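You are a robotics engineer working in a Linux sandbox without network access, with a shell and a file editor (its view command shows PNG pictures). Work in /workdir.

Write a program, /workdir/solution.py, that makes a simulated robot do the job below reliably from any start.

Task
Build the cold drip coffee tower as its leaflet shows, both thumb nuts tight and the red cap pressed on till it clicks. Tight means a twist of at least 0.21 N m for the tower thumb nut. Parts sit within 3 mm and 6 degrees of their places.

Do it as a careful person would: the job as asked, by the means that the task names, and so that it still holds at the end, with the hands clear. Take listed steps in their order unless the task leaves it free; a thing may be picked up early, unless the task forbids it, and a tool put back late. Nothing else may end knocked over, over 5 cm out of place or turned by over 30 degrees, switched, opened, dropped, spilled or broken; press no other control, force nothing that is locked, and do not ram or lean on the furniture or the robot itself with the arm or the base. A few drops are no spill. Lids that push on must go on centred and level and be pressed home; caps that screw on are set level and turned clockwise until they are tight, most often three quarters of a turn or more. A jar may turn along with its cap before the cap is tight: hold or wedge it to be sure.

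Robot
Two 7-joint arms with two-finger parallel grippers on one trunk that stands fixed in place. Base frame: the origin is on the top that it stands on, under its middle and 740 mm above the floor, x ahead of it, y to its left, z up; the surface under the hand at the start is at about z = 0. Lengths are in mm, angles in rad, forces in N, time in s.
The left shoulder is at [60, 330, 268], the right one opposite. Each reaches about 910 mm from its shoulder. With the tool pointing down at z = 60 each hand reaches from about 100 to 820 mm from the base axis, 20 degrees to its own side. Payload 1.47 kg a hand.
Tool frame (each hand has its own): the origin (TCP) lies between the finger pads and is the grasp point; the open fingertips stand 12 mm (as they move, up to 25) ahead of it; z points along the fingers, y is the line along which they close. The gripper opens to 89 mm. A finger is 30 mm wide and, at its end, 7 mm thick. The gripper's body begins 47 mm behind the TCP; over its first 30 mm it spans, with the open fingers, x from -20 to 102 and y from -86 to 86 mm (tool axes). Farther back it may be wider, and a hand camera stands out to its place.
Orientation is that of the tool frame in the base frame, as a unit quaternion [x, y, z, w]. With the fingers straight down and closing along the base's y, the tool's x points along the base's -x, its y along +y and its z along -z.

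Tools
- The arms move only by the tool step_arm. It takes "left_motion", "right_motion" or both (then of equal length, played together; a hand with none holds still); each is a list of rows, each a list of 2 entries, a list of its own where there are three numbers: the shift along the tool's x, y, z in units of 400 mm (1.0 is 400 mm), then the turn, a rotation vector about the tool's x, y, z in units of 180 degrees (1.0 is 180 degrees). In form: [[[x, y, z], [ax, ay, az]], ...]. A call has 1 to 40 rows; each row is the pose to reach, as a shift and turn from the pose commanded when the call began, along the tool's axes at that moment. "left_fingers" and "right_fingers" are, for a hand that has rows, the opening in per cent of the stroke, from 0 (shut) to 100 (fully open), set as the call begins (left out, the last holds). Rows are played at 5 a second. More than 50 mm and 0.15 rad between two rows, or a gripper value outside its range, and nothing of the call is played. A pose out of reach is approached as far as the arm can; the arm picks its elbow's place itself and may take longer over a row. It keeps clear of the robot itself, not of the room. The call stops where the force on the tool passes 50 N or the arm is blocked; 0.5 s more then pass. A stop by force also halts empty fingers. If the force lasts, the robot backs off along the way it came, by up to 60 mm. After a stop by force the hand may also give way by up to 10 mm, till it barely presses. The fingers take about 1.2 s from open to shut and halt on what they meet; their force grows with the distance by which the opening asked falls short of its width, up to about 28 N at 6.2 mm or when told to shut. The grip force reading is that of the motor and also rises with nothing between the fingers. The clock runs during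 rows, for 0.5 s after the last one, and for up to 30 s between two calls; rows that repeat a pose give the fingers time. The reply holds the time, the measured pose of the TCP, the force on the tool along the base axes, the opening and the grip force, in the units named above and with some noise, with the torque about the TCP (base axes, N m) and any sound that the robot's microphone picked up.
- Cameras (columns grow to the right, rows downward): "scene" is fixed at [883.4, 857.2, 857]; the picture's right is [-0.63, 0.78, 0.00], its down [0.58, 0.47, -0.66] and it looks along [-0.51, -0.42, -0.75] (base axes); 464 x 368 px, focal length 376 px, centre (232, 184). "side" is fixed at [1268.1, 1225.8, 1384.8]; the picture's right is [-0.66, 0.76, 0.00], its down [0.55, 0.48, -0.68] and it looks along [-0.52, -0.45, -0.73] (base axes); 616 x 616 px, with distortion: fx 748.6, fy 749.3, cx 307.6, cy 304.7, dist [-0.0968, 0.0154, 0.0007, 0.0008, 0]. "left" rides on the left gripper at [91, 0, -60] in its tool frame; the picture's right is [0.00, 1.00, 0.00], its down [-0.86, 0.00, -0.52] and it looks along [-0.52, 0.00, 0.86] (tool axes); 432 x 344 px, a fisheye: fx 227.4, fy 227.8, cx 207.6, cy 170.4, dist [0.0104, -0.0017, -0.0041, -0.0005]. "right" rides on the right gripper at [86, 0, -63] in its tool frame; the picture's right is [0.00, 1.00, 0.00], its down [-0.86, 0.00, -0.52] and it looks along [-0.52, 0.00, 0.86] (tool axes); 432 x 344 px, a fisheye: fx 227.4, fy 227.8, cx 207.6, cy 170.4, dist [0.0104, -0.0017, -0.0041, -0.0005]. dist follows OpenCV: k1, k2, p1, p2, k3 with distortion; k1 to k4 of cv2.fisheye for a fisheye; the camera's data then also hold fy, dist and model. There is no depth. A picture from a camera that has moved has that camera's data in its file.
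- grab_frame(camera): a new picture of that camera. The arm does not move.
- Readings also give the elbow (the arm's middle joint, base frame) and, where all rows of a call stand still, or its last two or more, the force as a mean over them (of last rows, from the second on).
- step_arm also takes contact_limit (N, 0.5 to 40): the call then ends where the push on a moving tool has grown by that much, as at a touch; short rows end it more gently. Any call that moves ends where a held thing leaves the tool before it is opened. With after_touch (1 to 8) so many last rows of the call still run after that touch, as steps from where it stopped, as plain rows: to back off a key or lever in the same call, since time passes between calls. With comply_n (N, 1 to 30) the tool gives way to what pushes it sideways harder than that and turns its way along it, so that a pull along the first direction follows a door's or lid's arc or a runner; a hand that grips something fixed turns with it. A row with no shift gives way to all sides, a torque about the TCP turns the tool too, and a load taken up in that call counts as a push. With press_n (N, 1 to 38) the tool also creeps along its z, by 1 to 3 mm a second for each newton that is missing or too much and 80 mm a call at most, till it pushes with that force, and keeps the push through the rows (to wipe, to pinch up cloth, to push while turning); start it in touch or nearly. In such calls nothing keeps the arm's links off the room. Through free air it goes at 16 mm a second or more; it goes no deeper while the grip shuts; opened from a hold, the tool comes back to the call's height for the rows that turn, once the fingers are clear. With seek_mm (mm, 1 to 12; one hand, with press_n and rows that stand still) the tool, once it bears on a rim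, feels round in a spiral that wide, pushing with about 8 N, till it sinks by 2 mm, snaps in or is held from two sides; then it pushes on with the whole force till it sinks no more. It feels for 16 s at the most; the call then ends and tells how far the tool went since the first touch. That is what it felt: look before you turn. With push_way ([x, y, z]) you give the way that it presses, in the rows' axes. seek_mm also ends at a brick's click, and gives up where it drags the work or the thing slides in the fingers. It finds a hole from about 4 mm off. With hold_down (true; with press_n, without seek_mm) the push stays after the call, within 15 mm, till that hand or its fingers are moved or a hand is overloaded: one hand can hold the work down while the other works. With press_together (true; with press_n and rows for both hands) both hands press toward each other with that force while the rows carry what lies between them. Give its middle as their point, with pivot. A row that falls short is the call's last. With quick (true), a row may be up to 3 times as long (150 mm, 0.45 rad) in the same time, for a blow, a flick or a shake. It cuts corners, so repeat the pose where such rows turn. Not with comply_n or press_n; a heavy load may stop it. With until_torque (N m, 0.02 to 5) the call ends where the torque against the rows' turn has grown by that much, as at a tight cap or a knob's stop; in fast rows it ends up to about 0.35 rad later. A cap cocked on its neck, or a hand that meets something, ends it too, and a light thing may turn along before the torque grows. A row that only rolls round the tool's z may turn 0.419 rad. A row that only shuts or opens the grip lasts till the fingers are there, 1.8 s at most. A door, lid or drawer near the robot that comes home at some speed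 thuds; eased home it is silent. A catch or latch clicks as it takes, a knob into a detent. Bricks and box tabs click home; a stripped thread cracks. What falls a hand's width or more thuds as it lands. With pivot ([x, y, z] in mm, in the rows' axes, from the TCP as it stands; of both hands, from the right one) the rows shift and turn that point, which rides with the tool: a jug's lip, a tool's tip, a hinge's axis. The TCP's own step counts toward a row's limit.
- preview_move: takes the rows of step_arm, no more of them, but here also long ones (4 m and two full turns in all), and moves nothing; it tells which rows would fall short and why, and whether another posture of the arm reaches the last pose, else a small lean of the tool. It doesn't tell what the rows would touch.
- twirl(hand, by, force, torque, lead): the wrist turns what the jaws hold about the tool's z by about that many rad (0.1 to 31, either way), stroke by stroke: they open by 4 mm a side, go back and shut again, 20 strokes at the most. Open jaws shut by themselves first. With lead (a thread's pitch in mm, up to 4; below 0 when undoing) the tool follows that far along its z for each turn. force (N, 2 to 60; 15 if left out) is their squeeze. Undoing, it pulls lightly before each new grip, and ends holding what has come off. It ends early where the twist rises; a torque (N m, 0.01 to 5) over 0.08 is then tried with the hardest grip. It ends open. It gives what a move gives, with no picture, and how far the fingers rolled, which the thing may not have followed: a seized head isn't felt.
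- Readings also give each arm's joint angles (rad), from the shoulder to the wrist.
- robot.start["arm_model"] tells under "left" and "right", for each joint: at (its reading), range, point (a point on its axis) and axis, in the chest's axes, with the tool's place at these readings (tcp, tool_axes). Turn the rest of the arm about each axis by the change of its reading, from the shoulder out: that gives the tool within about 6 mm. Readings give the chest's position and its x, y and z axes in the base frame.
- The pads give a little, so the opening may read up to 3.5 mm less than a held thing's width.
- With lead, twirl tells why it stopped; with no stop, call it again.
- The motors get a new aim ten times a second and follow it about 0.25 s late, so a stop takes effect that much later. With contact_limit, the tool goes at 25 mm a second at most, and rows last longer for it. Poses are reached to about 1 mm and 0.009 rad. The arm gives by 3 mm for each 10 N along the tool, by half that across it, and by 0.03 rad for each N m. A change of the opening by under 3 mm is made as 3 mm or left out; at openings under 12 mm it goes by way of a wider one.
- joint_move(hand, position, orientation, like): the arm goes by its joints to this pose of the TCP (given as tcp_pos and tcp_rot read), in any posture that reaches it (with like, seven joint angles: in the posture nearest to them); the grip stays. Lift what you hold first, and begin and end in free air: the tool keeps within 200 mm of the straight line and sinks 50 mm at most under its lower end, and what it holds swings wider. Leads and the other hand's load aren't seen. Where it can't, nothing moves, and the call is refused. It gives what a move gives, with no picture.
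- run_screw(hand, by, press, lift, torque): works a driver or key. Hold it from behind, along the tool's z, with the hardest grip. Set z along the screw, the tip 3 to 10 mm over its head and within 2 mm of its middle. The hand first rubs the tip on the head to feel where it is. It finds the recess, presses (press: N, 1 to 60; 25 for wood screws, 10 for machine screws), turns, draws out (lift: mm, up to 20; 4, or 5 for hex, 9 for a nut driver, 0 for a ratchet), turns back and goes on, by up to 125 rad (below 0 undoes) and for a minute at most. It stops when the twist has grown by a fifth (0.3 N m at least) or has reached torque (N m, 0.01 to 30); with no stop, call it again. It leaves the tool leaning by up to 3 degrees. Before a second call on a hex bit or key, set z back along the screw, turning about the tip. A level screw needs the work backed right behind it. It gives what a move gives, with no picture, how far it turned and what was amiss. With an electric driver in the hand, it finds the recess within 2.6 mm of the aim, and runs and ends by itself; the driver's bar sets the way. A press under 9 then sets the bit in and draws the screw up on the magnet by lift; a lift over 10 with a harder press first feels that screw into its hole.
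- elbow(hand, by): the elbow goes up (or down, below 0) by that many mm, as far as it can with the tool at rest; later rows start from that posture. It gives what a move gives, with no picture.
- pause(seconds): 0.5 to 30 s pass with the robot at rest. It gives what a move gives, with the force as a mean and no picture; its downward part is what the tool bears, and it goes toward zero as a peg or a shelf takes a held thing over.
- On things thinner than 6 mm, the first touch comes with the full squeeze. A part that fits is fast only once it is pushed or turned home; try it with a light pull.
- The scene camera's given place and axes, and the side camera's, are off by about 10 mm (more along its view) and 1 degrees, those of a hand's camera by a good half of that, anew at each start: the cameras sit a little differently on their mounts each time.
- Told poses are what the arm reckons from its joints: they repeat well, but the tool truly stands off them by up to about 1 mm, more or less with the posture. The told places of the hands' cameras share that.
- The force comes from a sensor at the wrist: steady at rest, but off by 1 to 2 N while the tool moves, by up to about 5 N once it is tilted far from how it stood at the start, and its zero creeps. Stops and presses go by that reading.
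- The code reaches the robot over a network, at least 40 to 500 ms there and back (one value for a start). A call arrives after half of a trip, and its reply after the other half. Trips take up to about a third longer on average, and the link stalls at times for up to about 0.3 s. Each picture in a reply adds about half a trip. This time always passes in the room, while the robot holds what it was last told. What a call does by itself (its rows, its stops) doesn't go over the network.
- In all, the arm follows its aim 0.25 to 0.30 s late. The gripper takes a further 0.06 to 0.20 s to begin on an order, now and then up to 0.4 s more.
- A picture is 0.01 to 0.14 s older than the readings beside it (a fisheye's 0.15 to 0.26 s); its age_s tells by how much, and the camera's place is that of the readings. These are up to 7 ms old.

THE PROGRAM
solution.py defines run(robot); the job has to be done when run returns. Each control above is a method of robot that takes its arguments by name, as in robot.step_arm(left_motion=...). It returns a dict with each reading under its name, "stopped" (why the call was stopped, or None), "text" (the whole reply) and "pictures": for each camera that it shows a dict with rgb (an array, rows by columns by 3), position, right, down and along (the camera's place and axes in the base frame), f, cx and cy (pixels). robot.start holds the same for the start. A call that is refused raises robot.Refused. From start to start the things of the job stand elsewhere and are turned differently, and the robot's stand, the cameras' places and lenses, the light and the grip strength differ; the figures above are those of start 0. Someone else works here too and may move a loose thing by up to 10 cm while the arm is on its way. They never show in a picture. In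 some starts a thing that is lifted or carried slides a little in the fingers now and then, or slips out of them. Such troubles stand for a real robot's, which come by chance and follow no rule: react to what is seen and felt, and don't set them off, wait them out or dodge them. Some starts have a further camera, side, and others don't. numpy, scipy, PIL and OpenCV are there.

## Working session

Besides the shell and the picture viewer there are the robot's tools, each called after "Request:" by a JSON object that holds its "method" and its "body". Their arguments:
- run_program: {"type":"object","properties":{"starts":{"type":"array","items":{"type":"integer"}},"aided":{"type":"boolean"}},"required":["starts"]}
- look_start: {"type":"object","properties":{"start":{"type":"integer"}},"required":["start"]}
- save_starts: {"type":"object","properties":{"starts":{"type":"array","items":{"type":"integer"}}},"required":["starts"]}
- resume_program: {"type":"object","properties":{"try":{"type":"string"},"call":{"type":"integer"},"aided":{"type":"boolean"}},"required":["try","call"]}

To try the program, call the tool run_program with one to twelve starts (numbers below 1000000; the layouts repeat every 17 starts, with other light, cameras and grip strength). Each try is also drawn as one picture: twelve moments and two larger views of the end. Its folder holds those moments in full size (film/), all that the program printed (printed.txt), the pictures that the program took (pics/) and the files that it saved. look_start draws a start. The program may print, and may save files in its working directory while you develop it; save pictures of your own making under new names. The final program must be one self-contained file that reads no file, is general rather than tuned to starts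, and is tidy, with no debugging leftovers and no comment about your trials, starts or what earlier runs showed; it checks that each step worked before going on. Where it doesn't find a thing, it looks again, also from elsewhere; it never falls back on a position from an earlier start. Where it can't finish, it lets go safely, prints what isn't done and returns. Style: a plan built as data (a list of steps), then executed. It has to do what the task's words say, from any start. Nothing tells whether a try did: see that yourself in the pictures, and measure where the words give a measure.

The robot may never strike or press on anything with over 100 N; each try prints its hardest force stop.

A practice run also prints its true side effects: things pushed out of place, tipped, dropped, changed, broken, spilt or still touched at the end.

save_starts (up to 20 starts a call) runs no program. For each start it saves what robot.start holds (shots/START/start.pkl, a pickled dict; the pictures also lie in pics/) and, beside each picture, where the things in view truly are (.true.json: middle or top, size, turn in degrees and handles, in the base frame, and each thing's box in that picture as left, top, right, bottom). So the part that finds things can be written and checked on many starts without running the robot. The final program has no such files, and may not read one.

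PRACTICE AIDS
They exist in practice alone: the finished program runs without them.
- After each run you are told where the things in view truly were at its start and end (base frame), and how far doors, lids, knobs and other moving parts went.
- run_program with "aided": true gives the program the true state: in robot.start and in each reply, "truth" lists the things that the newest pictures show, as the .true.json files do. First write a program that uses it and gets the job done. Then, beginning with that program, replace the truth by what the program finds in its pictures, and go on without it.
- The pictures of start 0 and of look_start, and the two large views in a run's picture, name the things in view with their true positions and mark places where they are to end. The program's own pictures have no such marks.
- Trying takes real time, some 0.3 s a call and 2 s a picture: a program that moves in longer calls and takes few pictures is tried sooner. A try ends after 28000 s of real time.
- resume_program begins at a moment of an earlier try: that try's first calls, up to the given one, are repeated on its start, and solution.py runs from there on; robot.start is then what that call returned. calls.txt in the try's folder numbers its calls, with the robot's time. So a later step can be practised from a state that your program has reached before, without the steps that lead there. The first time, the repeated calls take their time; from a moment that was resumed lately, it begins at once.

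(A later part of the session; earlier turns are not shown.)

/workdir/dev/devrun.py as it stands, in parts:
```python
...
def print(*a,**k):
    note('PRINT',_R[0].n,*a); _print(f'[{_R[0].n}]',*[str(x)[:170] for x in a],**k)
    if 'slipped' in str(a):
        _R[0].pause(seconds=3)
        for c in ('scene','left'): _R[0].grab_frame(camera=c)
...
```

```bash
cd /workdir && cat > solution.py <<'E'
import pickle
def run(robot):
    r=robot.start
    print(r['text'][-1300:])
    pickle.dump({k:v for k,v in r.items() if k!='pictures'},open('state.pkl','wb'))
    print([(t['name'],t['centre'],t['tilt']) for t in robot.grab_frame(camera='scene').get('truth',[]) if 'nut' in t['name']])
E
cat dev/src/10_kin.py
```

```text
# ---------------------------------------------------------------- the robot's shape

WIDEST = 88.8
SWIVELS = np.array([0] + [side * size for size in (.15, .35, .6, .9, 1.2, 1.6, 2, 2.3, 2.55, 2.75) for side in (1, -1)])
SHY = np.array([0.08, 0.08, 0.08, 0.1, 0.08, 0.08, 0.4])    # how far the joints stay from the ends of their ranges
PLUMB = 0.09    # with the second joint nearer to zero than this, the first and the third cannot be steered apart

# Balls (x, y, z, radius) that cover the left arm's links, from the shoulder, with all joints at zero.
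LINK_BALLS = {
    0: [(0, 0, -55, 50), (0, 8, 0, 54)],
    1: [(0, -72, 0, 54), (0, -82, 55, 48), (0, -72, 112, 52), (0, -12, 125, 56), (0, 0, 190, 48)],
    2: [(8, -5, 235, 50), (30, -15, 270, 52), (52, -22, 293, 52)],
    3: [(52, 55, 293, 50), (17, 60, 330, 48), (-15, 45, 375, 50), (-25, 5, 411, 48), (-25, 0, 456, 42)],
    4: [(-25, 5, 501, 44), (-25, 38, 541, 44), (-25, 60, 586, 38), (-25, 55, 635, 42)],
    5: [(-25, -5, 635, 46), (-62, 0, 640, 46), (-101, 0, 650, 48), (-101, 0, 701, 42)],
}


def fingertip(opening):
    """How far the fingertips stand ahead of the TCP at this opening."""
    return np.sqrt(55.0 ** 2 - (opening / 2 - 8.94) ** 2) - 30.04


def finger_balls(opening):
    tip, half = fingertip(opening), opening / 2
    knuckle = np.array([np.interp(opening, [0, 25, 62, 89], v) for v in ([47, 59, 74, 83], [-42, -45, -56, -68])])
    root = np.array([half + 13, tip - 45])
    balls = [(x, half + 3.5, tip - dz, 3.5) for x in (-12.5, -4, 4, 12.5) for dz in (3.5, 9)]
    balls += [(x, half + 6.5, tip - dz, 6.5) for x in (-9.5, 0, 9.5) for dz in (17, 28, 39)]
    balls += [(0, *(root + share * (knuckle - root)), 10) for share in (0.2, 0.6, 1)]
    return np.array([(x, side * y, z, r) for x, y, z, r in balls for side in (-1, 1)])


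PALM_BALLS = np.array(
    [(x, side * y, z, r) for side in (-1, 1) for x, y, z, r in
     [(-13, 44, -55, 8), (21, 44, -55, 8), (4, 28, -71, 25), (2, 22, -100, 32), (0, 12, -130, 39), (0, 12, -160, 40)]]
    + [(4, 0, -71, 25), (-45, 0, -92, 22), (-45, 0, -111, 22),
       (45, 0, -118, 9), (58, 0, -110, 9), (71, 0, -101, 9), (92, 0, -80, 27)], float)


def hand_balls(opening):
    return np.vstack([finger_balls(opening), PALM_BALLS])


class Chain:
    """Kinematics of one arm, with the three shoulder axes meeting in a point."""

    def __init__(self, model, chest):
        points, axes = np.array(model["point"]), unit(np.array(model["axis"]))
        tool = Pose(np.array(model["tcp"]), Rotation.from_matrix(np.array(model["tool_axes"]).T).as_matrix())
        for j in range(6, -1, -1):
            back = spin(axes[j], -model["at"][j])
            undo = Pose(points[j] - back @ points[j], back)
            points[j + 1:], axes[j + 1:], tool = undo(points[j + 1:]), axes[j + 1:] @ back.T, undo @ tool
        self.points, self.axes, self.tool = chest(points), axes @ chest.R.T, chest @ tool
        self.low, self.high = np.array(model["range"]).T + [SHY, -SHY]
        self.shoulder, self.elbow, self.wrist = self.points[[1, 3, 5]]
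        mirror = [1, np.sign(self.shoulder[1]), 1, 1]
        self.links = {j: np.array(b) * mirror + [*self.shoulder, 0] for j, b in LINK_BALLS.items()}

    def frames(self, q):
        """Rotation and shift of every link and of the tool, for rows of joint angles."""
        R, t, out = np.eye(3)[None], np.zeros((1, 3)), []
        for j in range(7):
            step = spin(self.axes[j], q[:, j])
            t = t + (R @ (self.points[j] - step @ self.points[j])[..., None])[..., 0]
            R = R @ step
            out.append((R, t))
        return out + [(R @ self.tool.R, t + R @ self.tool.p)]

    def pose(self, q):
        R, t = self.frames(np.asarray(q, float)[None])[-1]
        return Pose(t[0], R[0])

    def balls(self, q, hand):
        """Balls of the links and balls of the hand (given in tool axes), for rows of joint angles."""
        frames = self.frames(q)

        def carried(balls, R, t):
            centres = balls[:, :3] @ R.transpose(0, 2, 1) + t[:, None]
            return np.concatenate([centres, np.broadcast_to(balls[:, 3:], (*centres.shape[:2], 1))], 2)

        return np.concatenate([carried(b, *frames[j]) for j, b in self.links.items()], 1), carried(hand, *frames[-1])

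    def apart(self, a, b):
        """How far the elbow, the forearm and the hand stand from each other at most, in two postures or rows of them."""
        a, b = (np.concatenate(self.balls(np.atleast_2d(q), PALM_BALLS[-1:]), 1)[:, 6:] for q in (a, b))
        return np.linalg.norm(a - b, axis=2).max(1)

    def solve(self, pose, swivels=SWIVELS):
        """Elbow-up postures for a tool pose and, for each, how far its wrist is swung out of the arm's plane."""
        a, rest = self.axes, self.tool.inv()
        whole = pose @ rest
        roll = whole.R @ a[6]
        inward = (self.shoulder - pose.p) * FLAT
        inward -= UP * (inward @ roll) / roll[2] if abs(roll[2]) > 0.2 else 0
        q7 = wrap(angle_about(roll, inward, whole.R @ (self.wrist - self.points[6])) + swivels)
        undo = spin(a[6], -q7)
        R6 = whole.R @ undo
        reach = whole(self.points[6] + undo @ (self.wrist - self.points[6])) - self.shoulder
        span = np.linalg.norm(reach, axis=1)

        upper, fore = self.shoulder - self.elbow, self.wrist - self.elbow
        lu, lf = np.linalg.norm(upper), np.linalg.norm(fore)
        cosine = (lu ** 2 + lf ** 2 - span ** 2) / (2 * lu * lf)
        q4 = (angle_about(a[3], fore, upper) - np.arccos(np.clip(cosine, -1, 1))) % (2 * np.pi)
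        R4 = spin(a[3], q4)
        reach0, axis0 = unit(R4 @ fore - upper), R4 @ a[4]

        e1, hinge = unit(reach), R6 @ a[5]
        along, lean = (reach0 * axis0).sum(1), (hinge * e1).sum(1)
        e2 = unit(hinge - lean[:, None] * e1)
        across = -along * lean / np.sqrt(np.maximum(1 - lean ** 2, 1e-9))
        left_over = 1 - along ** 2 - across ** 2
        e3 = np.cross(e1, e2)
        e3 *= -np.sign(along * e3[:, 2])[:, None]
        axis = along[:, None] * e1 + across[:, None] * e2 + np.sqrt(np.maximum(left_over, 0))[:, None] * e3

        def triad(u, v):
            n = unit(np.cross(u, v))
            return np.stack([u, n, np.cross(u, n)], 2)

        R3 = triad(e1, axis) @ triad(reach0, axis0).transpose(0, 2, 1)
        R56 = (R3 @ R4).transpose(0, 2, 1) @ R6
        q5 = angle_about(a[4], a[5], R56 @ a[5])
        q6 = angle_about(a[5], a[6], (spin(a[4], -q5) @ R56) @ a[6])
        q6 = wrap(q6 - (self.low[5] + self.high[5]) / 2) + (self.low[5] + self.high[5]) / 2
        postures, limb = [], R3 @ a[2]
        for side in (1, -1):
            q2 = side * np.arccos(np.clip(limb @ a[2], -1, 1))
            R2 = spin(a[1], q2)
            q1 = angle_about(a[0], R2 @ a[2], limb)
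            q3 = angle_about(a[2], a[1], (spin(a[0], q1) @ R2).transpose(0, 2, 1) @ R3 @ a[1])
            postures.append(np.stack([q1, q2, q3, q4, q5, q6, q7], 1))
        q = np.vstack(postures)
        fine = np.tile((np.abs(cosine) < 1) & (left_over > 0), 2) & (self.slack(q) > 0) & (np.abs(q[:, 1]) > PLUMB)
        return q[fine], np.tile(swivels, 2)[fine]

    def slack(self, q):
        """The least distance of a joint from the ends of its range."""
        return np.minimum(q - self.low, self.high - q).min(-1)

    def pursue(self, q, p, R):
        """Takes rows of joint angles to tool poses nearby with the least motion; also tells which get there."""
        for _ in range(3):
            *links, (tool_R, tool_p) = self.frames(q)
            axes = np.stack([link_R @ axis for (link_R, _), axis in zip(links, self.axes)], 1)
            points = np.stack([link_R @ point + t for (link_R, t), point in zip(links, self.points)], 1)
            rates = np.concatenate([np.cross(axes, tool_p[:, None] - points) / 300, axes], 2)
            miss = np.hstack([(p - tool_p) / 300, turn_of(R @ tool_R.transpose(0, 2, 1))])
            q = q + (rates @ np.linalg.solve(rates.transpose(0, 2, 1) @ rates + 1e-4 * np.eye(6), miss[..., None]))[..., 0]
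        return q, np.linalg.norm(miss, axis=1) < 0.003

    def follow(self, q, poses):
        """The postures along a run of tool poses, as far as these are in reach."""
        q, out = np.array([q], float), []
        for pose in poses:
            q, there = self.pursue(q, pose.p, pose.R)
            if not there[0]:
                break
            out.append(q)
        return np.reshape(out, (-1, 7))
```

Request:
{"method": "resume_program", "body": {"try": "058_start357", "call": 254, "aided": true}}

```text
start 357: the program ran to its end; ended at 469 s after 1 calls; force stops 0; side effects: none; picture: runs/063_start357/film.png
truly, at the start (base frame, mm): drip tower base middle [332.0, 394.0, 106.0], turned 113.0 degrees; amber carafe middle [526.0, 121.0, 33.0], turned -77.0 degrees; tower shelf middle [122.0, 128.0, 6.0], turned -68.0 degrees; white filter cup middle [356.0, 179.0, 27.0], turned -52.0 degrees; stemmed sieve middle [410.0, 70.0, 32.0], turned 134.0 degrees; black drip spreader middle [474.0, -14.0, 8.0], turned 166.0 degrees; brass post sleeve middle [485.0, 339.0, 33.0], turned -158.0 degrees; brass post sleeve middle [469.0, 421.0, 33.0], turned 81.0 degrees; tower shelf middle [307.0, 728.0, 6.0], turned -123.0 degrees; clear water jar middle [475.0, 244.0, 34.0], turned 179.0 degrees; drip valve middle [487.0, 467.0, 44.0], turned 81.0 degrees; wooden jar lid middle [425.0, 577.0, 8.0], turned -65.0 degrees; tower thumb nut middle [207.0, 318.0, 8.0], turned 106.0 degrees; tower thumb nut middle [554.0, 407.0, 8.0], turned 29.0 degrees; red valve cap middle [453.0, 715.0, 8.0], turned 127.0 degrees
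truly, at the end (base frame, mm): 
time_s: 468.2
left_tcp_pos: [338.2, 306.2, 299.6]
left_tcp_rot: [0.999, -0.044, -0.001, 0.001]
left_contact_force: [0.6, 0.3, -0.4]
left_mean force: [0.6, 0.33, -0.34]
left_moment: [-0.03, 0.1, 0.0]
left_opening: 88.8
left_gripper_force: 0.0
left_joint angles: [2.477, 0.831, -2.63, 2.41, 0.372, 1.501, -0.419]
left_elbow: [-69.9, 195.0, 498.9]
right_tcp_pos: [265.1, -649.6, 467.3]
right_tcp_rot: [0.878, -0.479, -0.001, 0.0]
right_contact_force: [-0.2, 0.1, -0.7]
right_mean force: [-0.19, 0.13, -0.69]
right_moment: [-0.03, -0.02, 0.0]
right_opening: 88.8
right_gripper_force: 0.0
right_joint angles: [-1.014, -0.223, 0.01, 1.578, 0.002, 1.789, -0.002]
right_elbow: [52.9, -318.0, 565.1]
chest position: [-0.1, 0.1, 267.8]
chest axes: [[1.0, 0.0, 0.0], [0.0, 1.0, 0.0], [0.0, 0.0, 1.0]]
[]
```

Request:
{"method": "resume_program", "body": {"try": "058_start357", "call": 256, "aided": true}}

```text
start 357: the program ran to its end; ended at 472 s after 1 calls; force stops 0; side effects: none; picture: runs/064_start357/film.png
truly, at the start (base frame, mm): drip tower base middle [332.0, 394.0, 106.0], turned 113.0 degrees; amber carafe middle [526.0, 121.0, 33.0], turned -77.0 degrees; tower shelf middle [122.0, 128.0, 6.0], turned -68.0 degrees; white filter cup middle [356.0, 179.0, 27.0], turned -52.0 degrees; stemmed sieve middle [410.0, 70.0, 32.0], turned 134.0 degrees; black drip spreader middle [474.0, -14.0, 8.0], turned 166.0 degrees; brass post sleeve middle [485.0, 339.0, 33.0], turned -158.0 degrees; brass post sleeve middle [469.0, 421.0, 33.0], turned 81.0 degrees; tower shelf middle [307.0, 728.0, 6.0], turned -123.0 degrees; clear water jar middle [475.0, 244.0, 34.0], turned 179.0 degrees; drip valve middle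 [487.0, 467.0, 44.0], turned 81.0 degrees; wooden jar lid middle [425.0, 577.0, 8.0], turned -65.0 degrees; tower thumb nut middle [207.0, 318.0, 8.0], turned 106.0 degrees; tower thumb nut middle [554.0, 407.0, 8.0], turned 29.0 degrees; red valve cap middle [453.0, 715.0, 8.0], turned 127.0 degrees
truly, at the end (base frame, mm): 
time_s: 471.9
left_tcp_pos: [338.2, 306.4, 299.3]
left_tcp_rot: [0.537, 0.844, 0.0, 0.001]
left_contact_force: [0.2, 0.4, -0.4]
left_moment: [-0.03, 0.04, 0.0]
left_opening: 88.8
left_gripper_force: 0.0
left_joint angles: [2.454, 0.841, -2.618, 2.412, 0.384, 1.504, 1.662]
left_elbow: [-69.0, 190.0, 497.0]
right_tcp_pos: [265.2, -649.5, 467.3]
right_tcp_rot: [0.878, -0.48, -0.001, 0.0]
right_contact_force: [-0.2, 0.3, -0.7]
right_moment: [-0.05, -0.03, 0.0]
right_opening: 88.8
right_gripper_force: 0.0
right_joint angles: [-1.014, -0.223, 0.01, 1.58, 0.002, 1.789, -0.002]
right_elbow: [53.1, -318.0, 565.1]
chest position: [-0.1, 0.1, 267.8]
chest axes: [[1.0, 0.0, 0.0], [0.0, 1.0, 0.0], [0.0, 0.0, 1.0]]
[]
```

Request:
{"method": "resume_program", "body": {"try": "058_start357", "call": 260, "aided": true}}

```text
start 357: the program ran to its end; ended at 476 s after 1 calls; force stops 0; side effects: none; picture: runs/065_start357/film.png
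truly, at the start (base frame, mm): drip tower base middle [332.0, 394.0, 106.0], turned 113.0 degrees; amber carafe middle [526.0, 121.0, 33.0], turned -77.0 degrees; tower shelf middle [122.0, 128.0, 6.0], turned -68.0 degrees; white filter cup middle [356.0, 179.0, 27.0], turned -52.0 degrees; stemmed sieve middle [410.0, 70.0, 32.0], turned 134.0 degrees; black drip spreader middle [474.0, -14.0, 8.0], turned 166.0 degrees; brass post sleeve middle [485.0, 339.0, 33.0], turned -158.0 degrees; brass post sleeve middle [469.0, 421.0, 33.0], turned 81.0 degrees; tower shelf middle [307.0, 728.0, 6.0], turned -123.0 degrees; clear water jar middle [475.0, 244.0, 34.0], turned 179.0 degrees; drip valve middle [487.0, 467.0, 44.0], turned 81.0 degrees; wooden jar lid middle [425.0, 577.0, 8.0], turned -65.0 degrees; tower thumb nut middle [207.0, 318.0, 8.0], turned 106.0 degrees; tower thumb nut middle [554.0, 407.0, 8.0], turned 29.0 degrees; red valve cap middle [453.0, 715.0, 8.0], turned 127.0 degrees
truly, at the end (base frame, mm): 
time_s: 476.0
left_tcp_pos: [338.1, 306.4, 299.3]
left_tcp_rot: [0.537, 0.843, 0.0, 0.001]
left_contact_force: [0.2, 0.4, -0.4]
left_moment: [-0.03, 0.04, 0.0]
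left_opening: 88.8
left_gripper_force: 0.0
left_joint angles: [2.454, 0.841, -2.618, 2.412, 0.384, 1.504, 1.662]
left_elbow: [-69.0, 190.0, 497.0]
right_tcp_pos: [265.2, -649.5, 467.3]
right_tcp_rot: [0.878, -0.48, -0.001, 0.0]
right_contact_force: [-0.2, 0.2, -0.6]
right_moment: [-0.05, -0.02, 0.0]
right_opening: 88.8
right_gripper_force: 0.0
right_joint angles: [-1.014, -0.223, 0.01, 1.58, 0.002, 1.789, -0.002]
right_elbow: [53.1, -318.0, 565.1]
chest position: [-0.1, 0.1, 267.8]
chest axes: [[1.0, 0.0, 0.0], [0.0, 1.0, 0.0], [0.0, 0.0, 1.0]]
[]
```

```bash
cd /workdir && cat dev/src/60_scout.py && sed -n 1,60p dev/fake.py
```

```text
# ---------------------------------------------------------------- looking for the parts

SURVEY_SPOTS = {"right": (400, -200), "left": (400, 380)}
SURVEY_HEIGHT = 420.0
FOUND, FAINT, GONE = 0.38, 0.22, -0.3    # scores of a thing's outline on a chart
BORNE_OUT, CONVINCING = 0.28, 0.42       # agreement of a thing's edges with a picture
FRAME = ("base", "shelf", "sleeve", "nut")


class Scout:
    """Finds the table, the leaflet and the parts, and keeps the bench's record of them true."""

    def __init__(self, bench):
        self.bench, self.last_seen = bench, {}

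    def look_round(self, arm, spot, height, count):
        """Pictures all round from over a spot."""
        bearing = arm.bearing(np.array([*spot, 0]))
        yaws = bearing - np.sign(arm.q[6] + 1e-9) * np.linspace(-np.pi, np.pi, 2 * count + 1)[1::2]
        views = []
        for yaw in yaws:
            q = self.bench.posture(arm, Pose(np.array([*spot, height]), fingers_down(yaw)))
            if q is not None:
                self.bench.travel(arm, q)
                if arm.opening < WIDEST - 1:
                    arm.fingers(WIDEST)
                views.append(arm.look())
        return views

    def survey(self):
        bench = self.bench
        for arm in bench.arms[::-1]:
            arm.views = self.look_round(arm, SURVEY_SPOTS[arm.side], SURVEY_HEIGHT, 4)
            arm.rest = arm.q
            if not arm.views:
                raise Trouble(f"the {arm.side} hand has no room to look round")
            arm.mount.paint = table_paint(arm.views)
            place_camera(arm.views)
        views = bench.arms[0].views + bench.arms[1].views
        self.find_room(Chart(views, (300, 300), 1000, 8))
        for kinds, cell in ((BOLD_PARTS, 5), (BOLD_PARTS + FINE_PARTS, 3.5)):
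            chart = Chart(views, bench.top[:2], 770, cell)
            for thing in bench.things:
                chart.explain(thing)
            self.identify(chart, kinds)
            for arm in bench.arms[::-1]:
                calibrate(arm.views, bench.tower + bench.loose, (5, 3, 2, 1.5))
        for arm in bench.arms[::-1]:
            bench.park(arm)

    def find_room(self, chart):
        """The table top, the wall along its back edge and the leaflet's easel, which is as white as the arms' columns."""
        bench = self.bench
        for arm in bench.arms:
            chart.explain(Thing("column", upright(*arm.chain.shoulder[:2])))
        bare = cv2.morphologyEx(np.uint8(chart.bare), cv2.MORPH_OPEN, np.ones((4, 4)))
        count, labels, stats, _ = cv2.connectedComponentsWithStats(cv2.morphologyEx(bare, cv2.MORPH_CLOSE, np.ones((7, 7))))
        if count < 2:
            raise Trouble("the table top was not seen")
        cells = chart.ground[labels == 1 + stats[1:, cv2.CC_STAT_AREA].argmax()]
        centre, sides, degrees = cv2.minAreaRect(np.float32(cells[:, :2]))
        along = np.pi / 2 + wrap(np.radians(degrees) - np.pi / 2 * (sides[0] > sides[1]), np.pi)
        table = upright(*centre, 0, along)
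        bench.top = block(*centre, 0, 0, half=(max(sides) / 2, min(sides) / 2), yaw=along)
        bench.room = [block(*table([0, min(sides) / 2 + 1000 - WALL_TRIM, 0])[:2], 0, 2000, half=(3000, 1000), yaw=along)]
        easels = [upright(0, 0, 0, along + skew) for skew in np.radians(np.arange(-21, 22, 3))]
        score, leaflet = max(chart.search("leaflet", easels, bench.floor_space(chart.ground) > 0, 3),
                             key=lambda trial: trial[0], default=(0, None))
        if score > 0.25:
            bench.furniture.append(leaflet)

    def identify(self, chart, kinds, fallen=False, least=FOUND):
        """Searches a chart for those of these kinds that are missing."""
        bench = self.bench
        allowed = bench.floor_space(chart.ground) > 0
        for kind in kinds:
            if kind not in bench.missing:
                continue
            trials = [trial for poses in stances(kind, fallen)
                      for trial in chart.search(kind, poses, allowed, 5 if COLOURS[kind] is BRASS else 2)]
            for score, thing in sorted(trials, key=lambda trial: -trial[0]):
                if score > least and bench.bears(thing) and score + 0.05 > self.rival_score(chart, thing):
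                    chart.explain(thing)
                    bench.missing.remove(kind)
                    (bench.tower if kind == "base" else bench.loose).append(thing)
                    break

    def rival_score(self, chart, thing):
        """How well another missing part of the same colour fits at a thing's place."""
        rivals = {kind for kind in self.bench.missing if kind != thing.kind and COLOURS[kind] is COLOURS[thing.kind] is BRASS}
        place = upright(*thing.pose.p[:2])
        return max((chart.match(Thing(kind, place), chart.layers(kind), 10)[0] for kind in rivals), default=0)

    def forget(self, part):
        if part in self.bench.loose:
            self.bench.loose.remove(part)
            self.bench.missing.append(part.kind)
            self.last_seen[part.kind] = part.pose.p * FLAT

    def take_stock(self, views, centre, reach, wanted=None):
        """Drops the loose parts that the pictures show to be gone (or the wanted one, unless it shows); gives their chart."""
        bench = self.bench
        chart = Chart(views, centre, reach, reach / 100)
        for thing in bench.tower + bench.furniture:
            chart.explain(thing)
        for part in [part for part in bench.loose if np.abs(part.pose.p[:2] - centre[:2]).max() < reach]:
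            score, pose = chart.match(part, chart.layers(part.kind), 8)
            if part is wanted and score > (FOUND if part.pose.tilt < 0.5 else FAINT):
                part.pose = pose
            elif (part is wanted or score < GONE) and self.refit(views, part, 10)[0] < BORNE_OUT:
                self.forget(part)
        for part in bench.loose:
            chart.explain(part)
        return chart

    def look_over(self, spot, height):
        """Pictures all round from as nearly over a spot as an arm gets."""
        for arm in self.bench.handiest(spot):
            away = (spot - arm.chain.shoulder) * FLAT
            post = arm.chain.shoulder + unit(away) * np.clip(np.linalg.norm(away), 280, 600)
            views = self.look_round(arm, post[:2], height, 3)
            if len(views) > 1:
                return views
        return []

    def hunt(self, kind):
        """Looks for a missing part where it was last seen and all over the table, and then again for faint signs of it."""
        bench, wanted = self.bench, self.bench.missing.count(kind)
        x, y, cos, sin, length, depth = bench.top[:6]
        spots = [upright(x, y, 0, np.arctan2(sin, cos))([u * length, v * depth, 0])
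                 for v in (-0.45, 0.3) for u in (-0.15, 0.25, -0.6, 0.6)]
        if kind in self.last_seen:
            near = self.last_seen[kind]
            spots = [near] + sorted(spots, key=lambda spot: np.linalg.norm(spot - near))
        for least, spot in itertools.product((FOUND, FAINT), spots):
            views = self.look_over(spot, 300) or self.look_over(spot, SURVEY_HEIGHT)
            if views:
                chart, known = self.take_stock(views, spot, 330), list(bench.loose)
                self.identify(chart, BOLD_PARTS + FINE_PARTS, True, least)
                for part in bench.loose[len(known):]:
                    self.examine(part, views)
            if bench.missing.count(kind) < wanted:
                return

    def examine(self, part, far_views):
        """Finds out from close by which way up a part rests."""
        middle, others = spot_under(part), self.bench.besides(part)
        views = self.look_over(middle, 140) or self.look_over(middle, 200) or far_views
        chart = Chart(views, middle, 150, 2)
        for thing in others:
            chart.explain(thing)
        layers, verdicts = chart.layers(part.kind), []
        for poses in stances(part.kind, fallen=True):
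            matches = sorted((chart.match(Thing(part.kind, pose.shifted(middle)), layers, 30) for pose in poses),
                             key=lambda match: -match[0])
            for score, pose in matches[:4]:
                borne, pose = best_fit(views, part.kind, [pose], standing(Thing(part.kind, pose), 10), others, (6, 4, 2.5, 1.5))
                verdicts.append((borne + 0.5 * score + 0.02 * (pose.tilt < 0.1), score > FOUND or borne > BORNE_OUT, pose))
        _, real, part.pose = max(verdicts, key=lambda verdict: verdict[0])
        if not real or not self.bench.bears(part):
            self.forget(part)

    def refit(self, views, part, stray):
        """Fits a part on the table to pictures, from several places along the line of sight; gives agreement and pose."""
        toward = unit((views[0].camera.p - part.pose.p) * FLAT)
        poses = [part.pose.shifted(by * toward) for by in (0, -4, 4)]
        return best_fit(views, part.kind, poses, standing(part, stray), self.bench.besides(part))

    def measure(self, view, part, stray):
        _, part.pose = self.refit([view], part, stray)

    def follow_tower(self, view):
        """Measures the base anew, together with the frame that is built on it; all the tower's parts move along."""
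        bench = self.bench
        seats = [bench.base.pose.inv() @ part.pose for part in bench.tower]
        shapes = [(part.shape if part.kind in FRAME else Shape(part.shape.tubes)).moved(*seat.p[::2])
                  for part, seat in zip(bench.tower, seats)]
        before, others = bench.base.pose, bench.besides(*bench.tower)

        def fitted(pose, stray=3, spans=(6, 4, 2.5, 1.5, 1.5)):
            whole = Thing("base", upright(*pose.p[:2], 0, pose.yaw), sum(shapes, Shape()))
            edges = fit([(view, whole)], {whole: np.array([stray, stray, 0.5, 0, 0, stray / 100])}, others, spans)
            return agreement(edges), whole.pose

        def guesses():
            chart = Chart([view], before.p, 280, 3)
            layers = chart.layers("base")
            matches = [chart.match(Thing("base", before @ upright(0, 0, 0, yaw)), layers, 120) for yaw in np.arange(-5, 6) / 10]
            return [before, max(matches, key=lambda match: match[0])[1]] + [before.shifted(by) for by in rings(16, 32, 48)]

        score, pose = fitted(before)
        for guess in guesses() if score < CONVINCING else []:
            score, pose = max((score, pose), fitted(fitted(guess, 10, (14, 10, 6, 4))[1]), key=lambda each: each[0])
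            if score > CONVINCING:
                break
        if score >= BORNE_OUT:
            for part, seat in zip(bench.tower, seats):
                part.pose = upright(*pose(seat.p), pose.yaw + seat.yaw)
        if np.linalg.norm(bench.base.pose.p - before.p) > 15:
            raise Trouble("the tower has moved")


"""kinematic stand-in for the robot: checks planning on the recorded layouts"""
from S import *
import time
class Refused(Exception): pass
class Fake:
    Refused=Refused
    def __init__(s,i):
        s.start=start(i); s.ch=chains(s.start); s.q={h:np.array(s.start[h+'_joint angles']) for h in HANDS}; s.open={h:88.8 for h in HANDS}; s.t=0; s.worst=(99,''); s.jm=0; s.n=0; s.tight=False
    def reply(s,stopped=None,text=''):
        r={'stopped':stopped,'text':text,'time_s':s.t}; s.n+=1
        for h in HANDS:
            p=s.ch[h].pose(s.q[h]); r|={h+'_tcp_pos':p.p,h+'_tcp_rot':Rotation.from_matrix(p.R).as_quat(),h+'_joint angles':s.q[h],h+'_opening':s.open[h],h+'_contact_force':np.zeros(3),h+'_gripper_force':0,h+'_moment':np.zeros(3)}
        return r
    def step_arm(s,**k):
        h=[h for h in HANDS if h+'_motion' in k][0]; p0=s.ch[h].pose(s.q[h]); rows=k[h+'_motion']; assert len(rows)<=40; assert np.linalg.norm(np.diff([[0,0,0]]+[r[0] for r in rows],axis=0),axis=1).max()*400<50
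        Q=s.ch[h].follow(s.q[h],[p0@Pose(400*np.array(a),turn(np.pi*np.array(b))) for a,b in rows]); s.t+=.2*len(rows)+.8
        if len(Q)<len(rows) or s.ch[h].slack(Q).min()<-.06:
            a,b=rows[-1]; Q,_=s.ch[h].solve(p0@Pose(400*np.array(a),turn(np.pi*np.array(b)))); s.odd=getattr(s,'odd',0)+1
            if not len(Q): return s.reply('out of reach')
            Q=Q[[np.argmin(np.abs(Q-s.q[h]).sum(1))]]
        s.q[h]=Q[-1]
        if h+'_fingers' in k: s.open[h]=max(k[h+'_fingers']*.888,s.width if k[h+'_fingers']==0 else 0)
        if 'until_torque' in k: s.strokes+=1; s.tight=s.strokes>3
        r=s.reply(); r['heard']='snap'*(s.open[h]==0); r[h+'_moment']=np.array([0,0,.3*(s.tight and 'until_torque' in k)]); return r
    def joint_move(s,hand,like,**k):
        like=np.array(like)
        if abs(like[1])<.05:
            d=(like[0]-s.q[hand][0])*(1-abs(like[1])/.05); q,ok=s.ch[hand].pursue((like+[-d,0,d,0,0,0,0])[None],*vars(s.ch[hand].pose(like)).values()); like=q[0]
        s.q[hand]=like; s.jm+=1; s.t+=2; return s.reply()
    def pause(s,seconds): s.t+=seconds; return s.reply()
    def twirl(s,**k): s.t+=150; return s.reply('the twist at the wrist rose')
def world(i,seed=None):
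    d=pickle.load(open(f'/workdir/dev/lay/{i}.pkl','rb')); T=[Thing(k,upright(*p[:2],0,y)) for k,p,y in d['things']]
    return d['table'],Thing('leaflet',upright(*d['leaflet'][0][:2],0,d['leaflet'][1])),T
def simulate(i,seed=None,verbose=False):
    F=Fake(i); b=Builder(F); B=b.bench; (cx,cy,w,h,a),leaf,T=world(i); notes=[]
    for arm in B.arms[::-1]:
        arm.look=lambda:None; assert len(b.scout.look_round(arm,SURVEY_SPOTS[arm.side],420,4))==4; arm.rest=arm.q
    B.top=block(cx,cy,0,0,half=(w,h),yaw=a); B.room=[block(*upright(cx,cy,0,a)([0,h+1000-WALL_TRIM,0])[:2],0,2000,half=(3000,1000),yaw=a)]; B.furniture=[leaf]
    B.tower=[t for t in T if t.kind=='base']; B.loose=[t for t in T if t.kind!='base']
    if seed is not None:
        R=np.random.default_rng(seed)
        for t in B.tower+B.loose:
            for _ in range(200):
                old=t.pose; t.pose=upright(*(old.p[:2]+R.normal(size=2)*(20 if t.kind=='base' else 40)),0,R.uniform(-3.2,3.2)); bl=thing_balls(t); P=np.column_stack([t.pose(bl[:,:3]),bl[:,3]])
                if gaps([P],[x for u in B.things if u is not t for x in thing_blocks(u)])[0]>22 and (B.floor_space(P[:,:3]*[1,1,0])-P[:,3]).min()>(25 if t.kind!='base' else 40): break
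                t.pose=old
    for arm in B.arms[::-1]: B.park(arm)
    B.missing=[]
    H=b.hands; sol.fit=lambda *a,**k:[]; b.scout.measure=lambda *a:None; H.confirm=lambda *a:None; b.scout.follow_tower=lambda v:1; H.sight_load=lambda *a:1
    b.inspect=lambda arm,part,lows=0:(1,part.pose if part.kind!='nut' or not F.tight else upright(*part.pose.p[:2],196))
    H.lower=lambda arm,goal,level:(arm.move(goal),0)[1]
    take=H.take; carry=H.carry
    def tk(part,e): F.width=e.grasp.width; g=e.grasp.tool; notes.append(f"{'f'*int(e.above[5]<0)}{e.arm.side[0].upper()}{'' if abs(g.R[2,0])<.01 else f'{g.R[2,0]:+.1f}'}"); return take(part,e)
    def cr(arm,*a):
        n=F.jm; carry(arm,*a)
        if F.jm>n: notes[-1]+=f's{F.jm-n}'
        if arm.q[5]<0: notes[-1]+='f'
    sc=H.screw; H.screw=lambda arm,nut,middle,way:(notes.append(f'{arm.side[0]}{sum(B.roll_room(arm,arm.q,middle,arm.hand(),nut)):.1f}'),sc(arm,nut,middle,way))[1]
    H.take=tk; H.carry=cr; out=[]; t0=time.time()
```

```bash
cd /workdir && python dev/mk.py && cat dev/src/35_find.py; grep -n '"spreader"\|"cup"\|"sieve"' dev/src/20_shapes.py; cat dev/ed.py dev/S.py dev/mk.py; cat dev/probe_screw.py | head -40
```

```text
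# ---------------------------------------------------------------- finding things on the table

# Lightness, warmth and greenness (logarithms, against the table top nearby): their means and their spreads.
WOOD = [((-0.75, 0.72, -0.065), (0.17, 0.14, 0.03))]
BRASS = [((-0.35, 0.72, 0.13), (0.22, 0.1, 0.025))]
MIRRORED_TABLE = ((-0.45, 0, 0), (0.1, 0.03, 0.012))
COLOURS = {
    "table": [((-0.02, 0, 0), (0.09, 0.022, 0.01))],
    "leaflet": [((0.1, 0.33, 0), (0.2, 0.06, 0.02))],
    "base": WOOD,
    "shelf": WOOD,
    "carafe": [((-0.7, 0.85, -0.06), (0.15, 0.3, 0.05)), ((-0.77, 1.22, 0.16), (0.1, 0.12, 0.05))],
    "cup": [((-0.05, 0.23, -0.01), (0.33, 0.04, 0.012))],
    "sieve": [((-0.05, 0.17, -0.02), (0.12, 0.03, 0.01)), MIRRORED_TABLE],
    "spreader": [((-1.0, 0.16, -0.02), (0.15, 0.09, 0.015))],
    "sleeve": BRASS,
    "nut": BRASS,
    "jar": [((-0.23, 0.03, 0.05), (0.16, 0.06, 0.015))],
    "valve": BRASS,
    "lid": [((-0.15, 0.82, 0.06), (0.08, 0.06, 0.02))],
    "cap": [((-0.58, 0.96, -0.38), (0.18, 0.2, 0.06))],
}
ANY_COLOUR = 0.25


def log_colours(rgb):
    r, g, b = np.moveaxis(np.log(cv2.GaussianBlur(rgb, (0, 0), 0.7) + 12), 2, 0)
    return np.stack([(r + g + b) / 3, r - b, g - (r + b) / 2], 2)


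def off_hue(colours, paint):
    return np.hypot(colours[..., 1] - paint[1], 2 * (colours[..., 2] - paint[2]))


def table_paint(views):
    """The table top's colour in one camera's pictures: that of the bluest large and light patch."""
    colours = np.vstack([log_colours(view.rgb)[::3, ::3].reshape(-1, 3) for view in views])
    colours = colours[colours[:, 0] > np.percentile(colours[:, 0], 90) - 0.6]
    paint = np.median(colours[colours[:, 1] < np.percentile(colours[:, 1], 6)], 0)
    for _ in range(6):
        paint = colours[off_hue(colours, paint) < 0.05].mean(0)
    return paint


def against_table(view):
    """A picture's colours less that of the table top nearby, which takes out light, shade and colour cast."""
    colours, paint = log_colours(view.rgb), view.mount.paint
    alike = (off_hue(colours, paint) < 0.07) & (colours[..., 0] > paint[0] - 0.8)
    alike = cv2.erode(alike.astype(np.float32), np.ones((3, 3)))[..., None]
    sums = cv2.GaussianBlur(np.dstack([colours * alike, alike]), (0, 0), 20)
    return (colours - (sums[..., :3] + 0.01 * paint) / (sums[..., 3:] + 0.01)).astype(np.float32)


def likelihood(colours, kind):
    total = 0
    for mean, spread in COLOURS[kind]:
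        covariance = np.diag(np.square(spread)) + 0.28 ** 2 * np.outer(mean, mean)
        whiten = np.linalg.cholesky(np.linalg.inv(2 * covariance)).T
        off = cv2.transform(colours, np.column_stack([whiten, -whiten @ mean]))
        total += np.exp(-cv2.transform(off ** 2, np.ones((1, 3)))) / np.float32(np.linalg.det(2 * np.pi * covariance) ** 0.5)
    return total


@functools.cache
def pieces(kind):
    """Sets of points whose convex hulls make up a shape."""
    ring = np.array([heading(a) for a in np.arange(13) * np.pi / 6])
    found = [np.array(list(itertools.product(*zip(*box)))) for box in SHAPES[kind].boxes]
    for x, z0, z1, bore, radius in SHAPES[kind].tubes:
        rings = np.array([[x, 0, z] + r * ring for z in (z0, z1) for r in (bore, radius)])
        see_through = kind == "shelf" and not x
        found += [rings[:, k:k + 2].reshape(-1, 3) for k in range(12)] if see_through else [np.vstack(rings[1::2])]
    return found


def spot_under(thing):
    return thing.pose(np.vstack(pieces(thing.kind))).mean(0) * FLAT


class Chart:
    """Pictures laid onto a square of the table's plane, and what they tell of the things there."""

    def __init__(self, views, centre, reach, cell):
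        steps = np.arange(-reach, reach, cell)
        self.views, self.cell = views, cell
        self.ground = np.stack([*np.meshgrid(centre[0] + steps, centre[1] + steps), np.zeros((len(steps),) * 2)], 2)
        self.weights, self.colours = [], []
        for view in views:
            pixels, eye = view.project(self.ground), view.camera.p
            seen = view.inside(pixels)
            seen[seen] = ~view.hidden(self.ground[seen], [])
            self.colours.append(cv2.remap(against_table(view), np.float32(pixels), None, cv2.INTER_LINEAR))
            self.weights.append(np.float32(seen * eye[2] * (cell * view.lens["f"]) ** 2
                                           / np.linalg.norm(self.ground - eye, axis=2) ** 3))
        self.table = [likelihood(colours, "table") for colours in self.colours]
        self.bare = np.any([(weight > 0.003 * cell ** 2) & (table > 4 * ANY_COLOUR)
                            for weight, table in zip(self.weights, self.table)], 0)

    def layers(self, kind):
        """For each picture and cell, in pixels: the evidence for a kind less that for the table, that for it, and all."""
        layers = []
        for colours, table, weight in zip(self.colours, self.table, self.weights):
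            own = likelihood(colours, kind)
            share = weight / (own + table + ANY_COLOUR)
            layers.append(cv2.merge([(own - table) * share, own * share, weight]))
        return layers

    def index(self, point):
        """Column and row of the cell at a point."""
        return np.round((point[..., :2] - self.ground[0, 0, :2]) / self.cell).astype(int)

    def shadow(self, view, thing, border):
        """The cells that a thing hides in a picture, as a mask, and the mask's first column and row."""
        eye, parts = view.camera.p, pieces(thing.kind)
        corners = thing.pose(np.vstack(parts))
        cast = eye + (corners - eye) * (eye[2] / np.maximum(eye[2] - corners[:, 2:], 0.3 * eye[2]))
        low = self.index(cast.min(0)) - border
        size = self.index(cast.max(0)) + border + 1 - low
        fine = np.zeros(3 * size[::-1], np.uint8)
        cast = np.int32(3 * ((cast[:, :2] - self.ground[0, 0, :2]) / self.cell - low) + 1.5)
        for points in np.split(cast, np.cumsum([len(part) for part in parts])[:-1]):
            cv2.fillConvexPoly(fine, cv2.convexHull(points), 255)
        return cv2.resize(fine, tuple(size), interpolation=cv2.INTER_AREA) / np.float32(255), low

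    def explain(self, thing):
        """Takes what a known thing hides out of further searches."""
        for view, weight in zip(self.views, self.weights):
            mask, low = self.shadow(view, thing, 2)
            weight *= 1 - window(cv2.dilate(mask, np.ones((3, 3))), -low, weight.shape)

    def match(self, thing, layers, span):
        """Slides a thing's outline over the pictures; gives its best score (1 at most) and its pose there."""
        slide, rim = round(span / self.cell), max(3, round(10 / self.cell))
        sums = np.zeros((4, 2 * slide + 1, 2 * slide + 1), np.float32)
        for view, layer in zip(self.views, layers):
            if window(layer, self.index(thing.pose.p) - slide, sums.shape[1:])[..., 2].any():
                mask, low = self.shadow(view, thing, rim + 1)
                ring = cv2.dilate(mask, np.ones((2 * rim + 1,) * 2)) - cv2.dilate(mask, np.ones((3, 3)))
                gain, own, weight = cv2.split(window(layer, low - slide, np.add(mask.shape, 2 * slide)))
                sums += [cv2.matchTemplate(*pair, cv2.TM_CCORR)
                         for pair in ((gain, mask), (weight, mask), (own, ring), (weight, ring))]
        gain, area, spill, around = sums
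        score = gain / np.maximum(area + 15, 0.6 * area.max()) - spill / (around + 1)
        best = np.unravel_index(score.argmax(), score.shape)
        return score[best], thing.pose.shifted(self.cell * np.array([best[1] - slide, best[0] - slide, 0]))

    def search(self, kind, stances, allowed, count):
        """The likeliest places of a kind among the allowed cells: (score, thing). stances: its poses at the origin."""
        layers = self.layers(kind)
        size = np.ptp(stances[0](np.vstack(pieces(kind))), axis=0)[:2].mean()
        _, own, weight = cv2.split(sum(layers))
        own = own / (weight + 0.002 * self.cell ** 2) * allowed * cv2.dilate(np.float32(~self.bare), np.ones((3, 3)))
        near, far = (cv2.GaussianBlur(own, (0, 0), share * size / self.cell) for share in (0.25, 0.7))
        heat, span = near - far, 15 + 0.4 * size
        found = []
        while len(found) < count and heat.max() > 0.02:
            seed = self.ground[np.unravel_index(heat.argmax(), heat.shape)]
            score, pose = max((self.match(Thing(kind, stance.shifted(seed)), layers, span) for stance in stances),
                              key=lambda trial: trial[0])
            for place in (seed, pose.p):
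                heat[np.linalg.norm(self.ground - place, axis=2) < 10 + 0.6 * size] = 0
            found.append((score, Thing(kind, pose)))
        return found


def window(image, low, shape):
    """A part of an image from a column and row on, with zeros where it reaches beyond the image."""
    shift = np.float32([[1, 0, -low[0]], [0, 1, -low[1]]])
    return cv2.warpAffine(image, shift, (int(shape[1]), int(shape[0])), flags=cv2.INTER_NEAREST)


SIDE_TILTS = dict.fromkeys(["carafe", "spreader", "sleeve", "nut", "jar", "lid", "cap"], np.pi / 2) | {
    "cup": 1.38, "sieve": 1.8, "valve": 1.71}
FLAT_PARTS = ("spreader", "nut", "lid", "cap")


def resting(kind, tilt, yaw):
    """The pose of a part that rests on the table at the origin, its axis tilted toward yaw."""
    axes = spin(heading(np.pi / 2), tilt)
    points = np.vstack(pieces(kind)) @ axes.T
    middle = (points.min(0) + points.max(0)) / 2
    return upright(0, 0, 0, yaw) @ Pose(-middle * FLAT - min(points[:, 2].min(), 0) * UP, axes)


def stances(kind, fallen=False):
    """Sets of poses at the origin in which a thing may be found: upright and, after a fall, on its side or head."""
    if kind not in SIDE_TILTS:
        return [[upright(0, 0, 0, yaw) for yaw in np.arange(15) * np.pi / 15]]
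    if not fallen:
        return [[ORIGIN]]
    sideways = [resting(kind, SIDE_TILTS[kind], yaw) for yaw in np.arange(36) * np.pi / 18]
    return [[ORIGIN], sideways] + [[resting(kind, np.pi, 0)]] * (kind in FLAT_PARTS)


79:    "cup": lathe((0.5, 6, 24.2, 24.2, 0), (6, 26.4, 24.2, 24.2, 20.9), (26.4, 29.5, 29.3, 29.3, 20.9),
81:    "sieve": lathe((0, 4.2, 19.6, 19.6, 0), (4.2, 50, 4, 4, 0), (50, 63.6, 5.7, 5.7, 0)),
82:    "spreader": lathe((0, 5.7, 19, 19, 8.4), (5.7, 8.8, 25.9, 25.9, 8.4), (8.8, 15, 25.9, 25.9, 25.7)),
94:BOLD_PARTS = ["base", "shelf", "shelf", "carafe", "cup", "spreader", "lid"]
95:FINE_PARTS = ["jar", "sieve", "sleeve", "sleeve", "valve", "nut", "nut", "cap"]
"""tiny edit helpers"""
class F:
    def __init__(s,name): s.p=f'/workdir/dev/src/{name}.py'; s.s=open(s.p).read()
    def rep(s,a,b,n=1):
        assert s.s.count(a)==n,(s.s.count(a),a); s.s=s.s.replace(a,b); return s
    def span(s,a,b,new):
        assert s.s.count(a)==1,(s.s.count(a),a); i=s.s.index(a); j=s.s.index(b,i+1) if b else len(s.s); s.s=s.s[:i]+new+s.s[j:]; return s
    def __enter__(s): return s
    def __exit__(s,t,*a):
        if t is None: open(s.p,'w').write(s.s)
"""loads the source parts as one module"""
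import glob,sys,types,os
src=''.join(open(f).read() for f in sorted(glob.glob('/workdir/dev/src/*.py')))
if open('/workdir/dev/sol.py').read()!=src:
    tmp=f'/workdir/dev/sol.{os.getpid()}'; open(tmp,'w').write(src); os.replace(tmp,'/workdir/dev/sol.py')
sys.path.insert(0,'/workdir/dev')
from sol import *
import sol, pickle
np.set_printoptions(precision=2, suppress=True, linewidth=200)
def start(i): return pickle.load(open(f'/workdir/shots/{i}/start.pkl','rb'))
def chains(s): 
    ch=Pose(np.array(s['chest position']),np.eye(3))
    return {h:Chain(s['arm_model'][h],ch) for h in HANDS}
"""solution.py = src parts + dev additions"""
import sys,glob
src=''.join(open(f).read() for f in sorted(glob.glob('/workdir/dev/src/*.py')))
for f in sys.argv[1:]: src+='\n\n'+(f if '=' in f else open('/workdir/dev/'+f).read())
open('/workdir/solution.py','w').write(src)
compile(src,'s','exec')
import numpy as np
STEP=0.4; BACKSTEP=0.4; N=16; BACK=1.2; STROKE=2.0; LEAD=1.25/2/np.pi
def run(robot):
    np.set_printoptions(precision=1,suppress=True,linewidth=200)
    r=robot.start; print(r['left_tcp_pos'],r['left_joint angles'],r['left_opening'])
    def rows(a,step,lead=0): return [[[0,0,lead*p/400],[0,0,p/np.pi]] for p in np.linspace(0,a,int(abs(a)/step)+2)[1:]]
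    def truth():
        T=robot.grab_frame(camera='scene')['truth']
        b=[t for t in T if t['name'].endswith('base')][0]; n=max((t for t in T if t['name'].endswith('nut')),key=lambda t:t['centre'][2])
        return f"base {np.array(b['centre'])} {b['yaw']} tilt {b['tilt']} nut {np.array(n['centre'])}"
    z=[[[0,0,0],[0,0,0]]]
    print(truth())
    r=robot.step_arm(left_motion=z*2+rows(-BACK,BACKSTEP),left_fingers=45)
    for k in range(N):
        g=robot.step_arm(left_motion=[[[0,0,-LEAD*STROKE/400*(k>0)],[0,0,0]]]*3,left_fingers=0)
        t=robot.step_arm(left_motion=rows(STROKE,STEP,LEAD),until_torque=0.12)
        if t['stopped']: print(t['stopped'],truth()); break
        r=robot.step_arm(left_motion=z*2+rows(-STROKE,BACKSTEP),left_fingers=45)
        print(k,np.array(g['left_tcp_pos']),np.array(g['left_contact_force']),np.array(t['left_tcp_pos']),np.array(t['left_contact_force']),truth() if k%2 else '')
```

Request:
{"method": "save_starts", "body": {"starts": [356,357]}}

```text
shots/356: start.pkl, pics/000_scene.true.json, pics/000_right.true.json, pics/000_left.true.json, pics/000_side.true.json
shots/357: start.pkl, pics/000_scene.true.json, pics/000_right.true.json, pics/000_left.true.json, pics/000_side.true.json
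```

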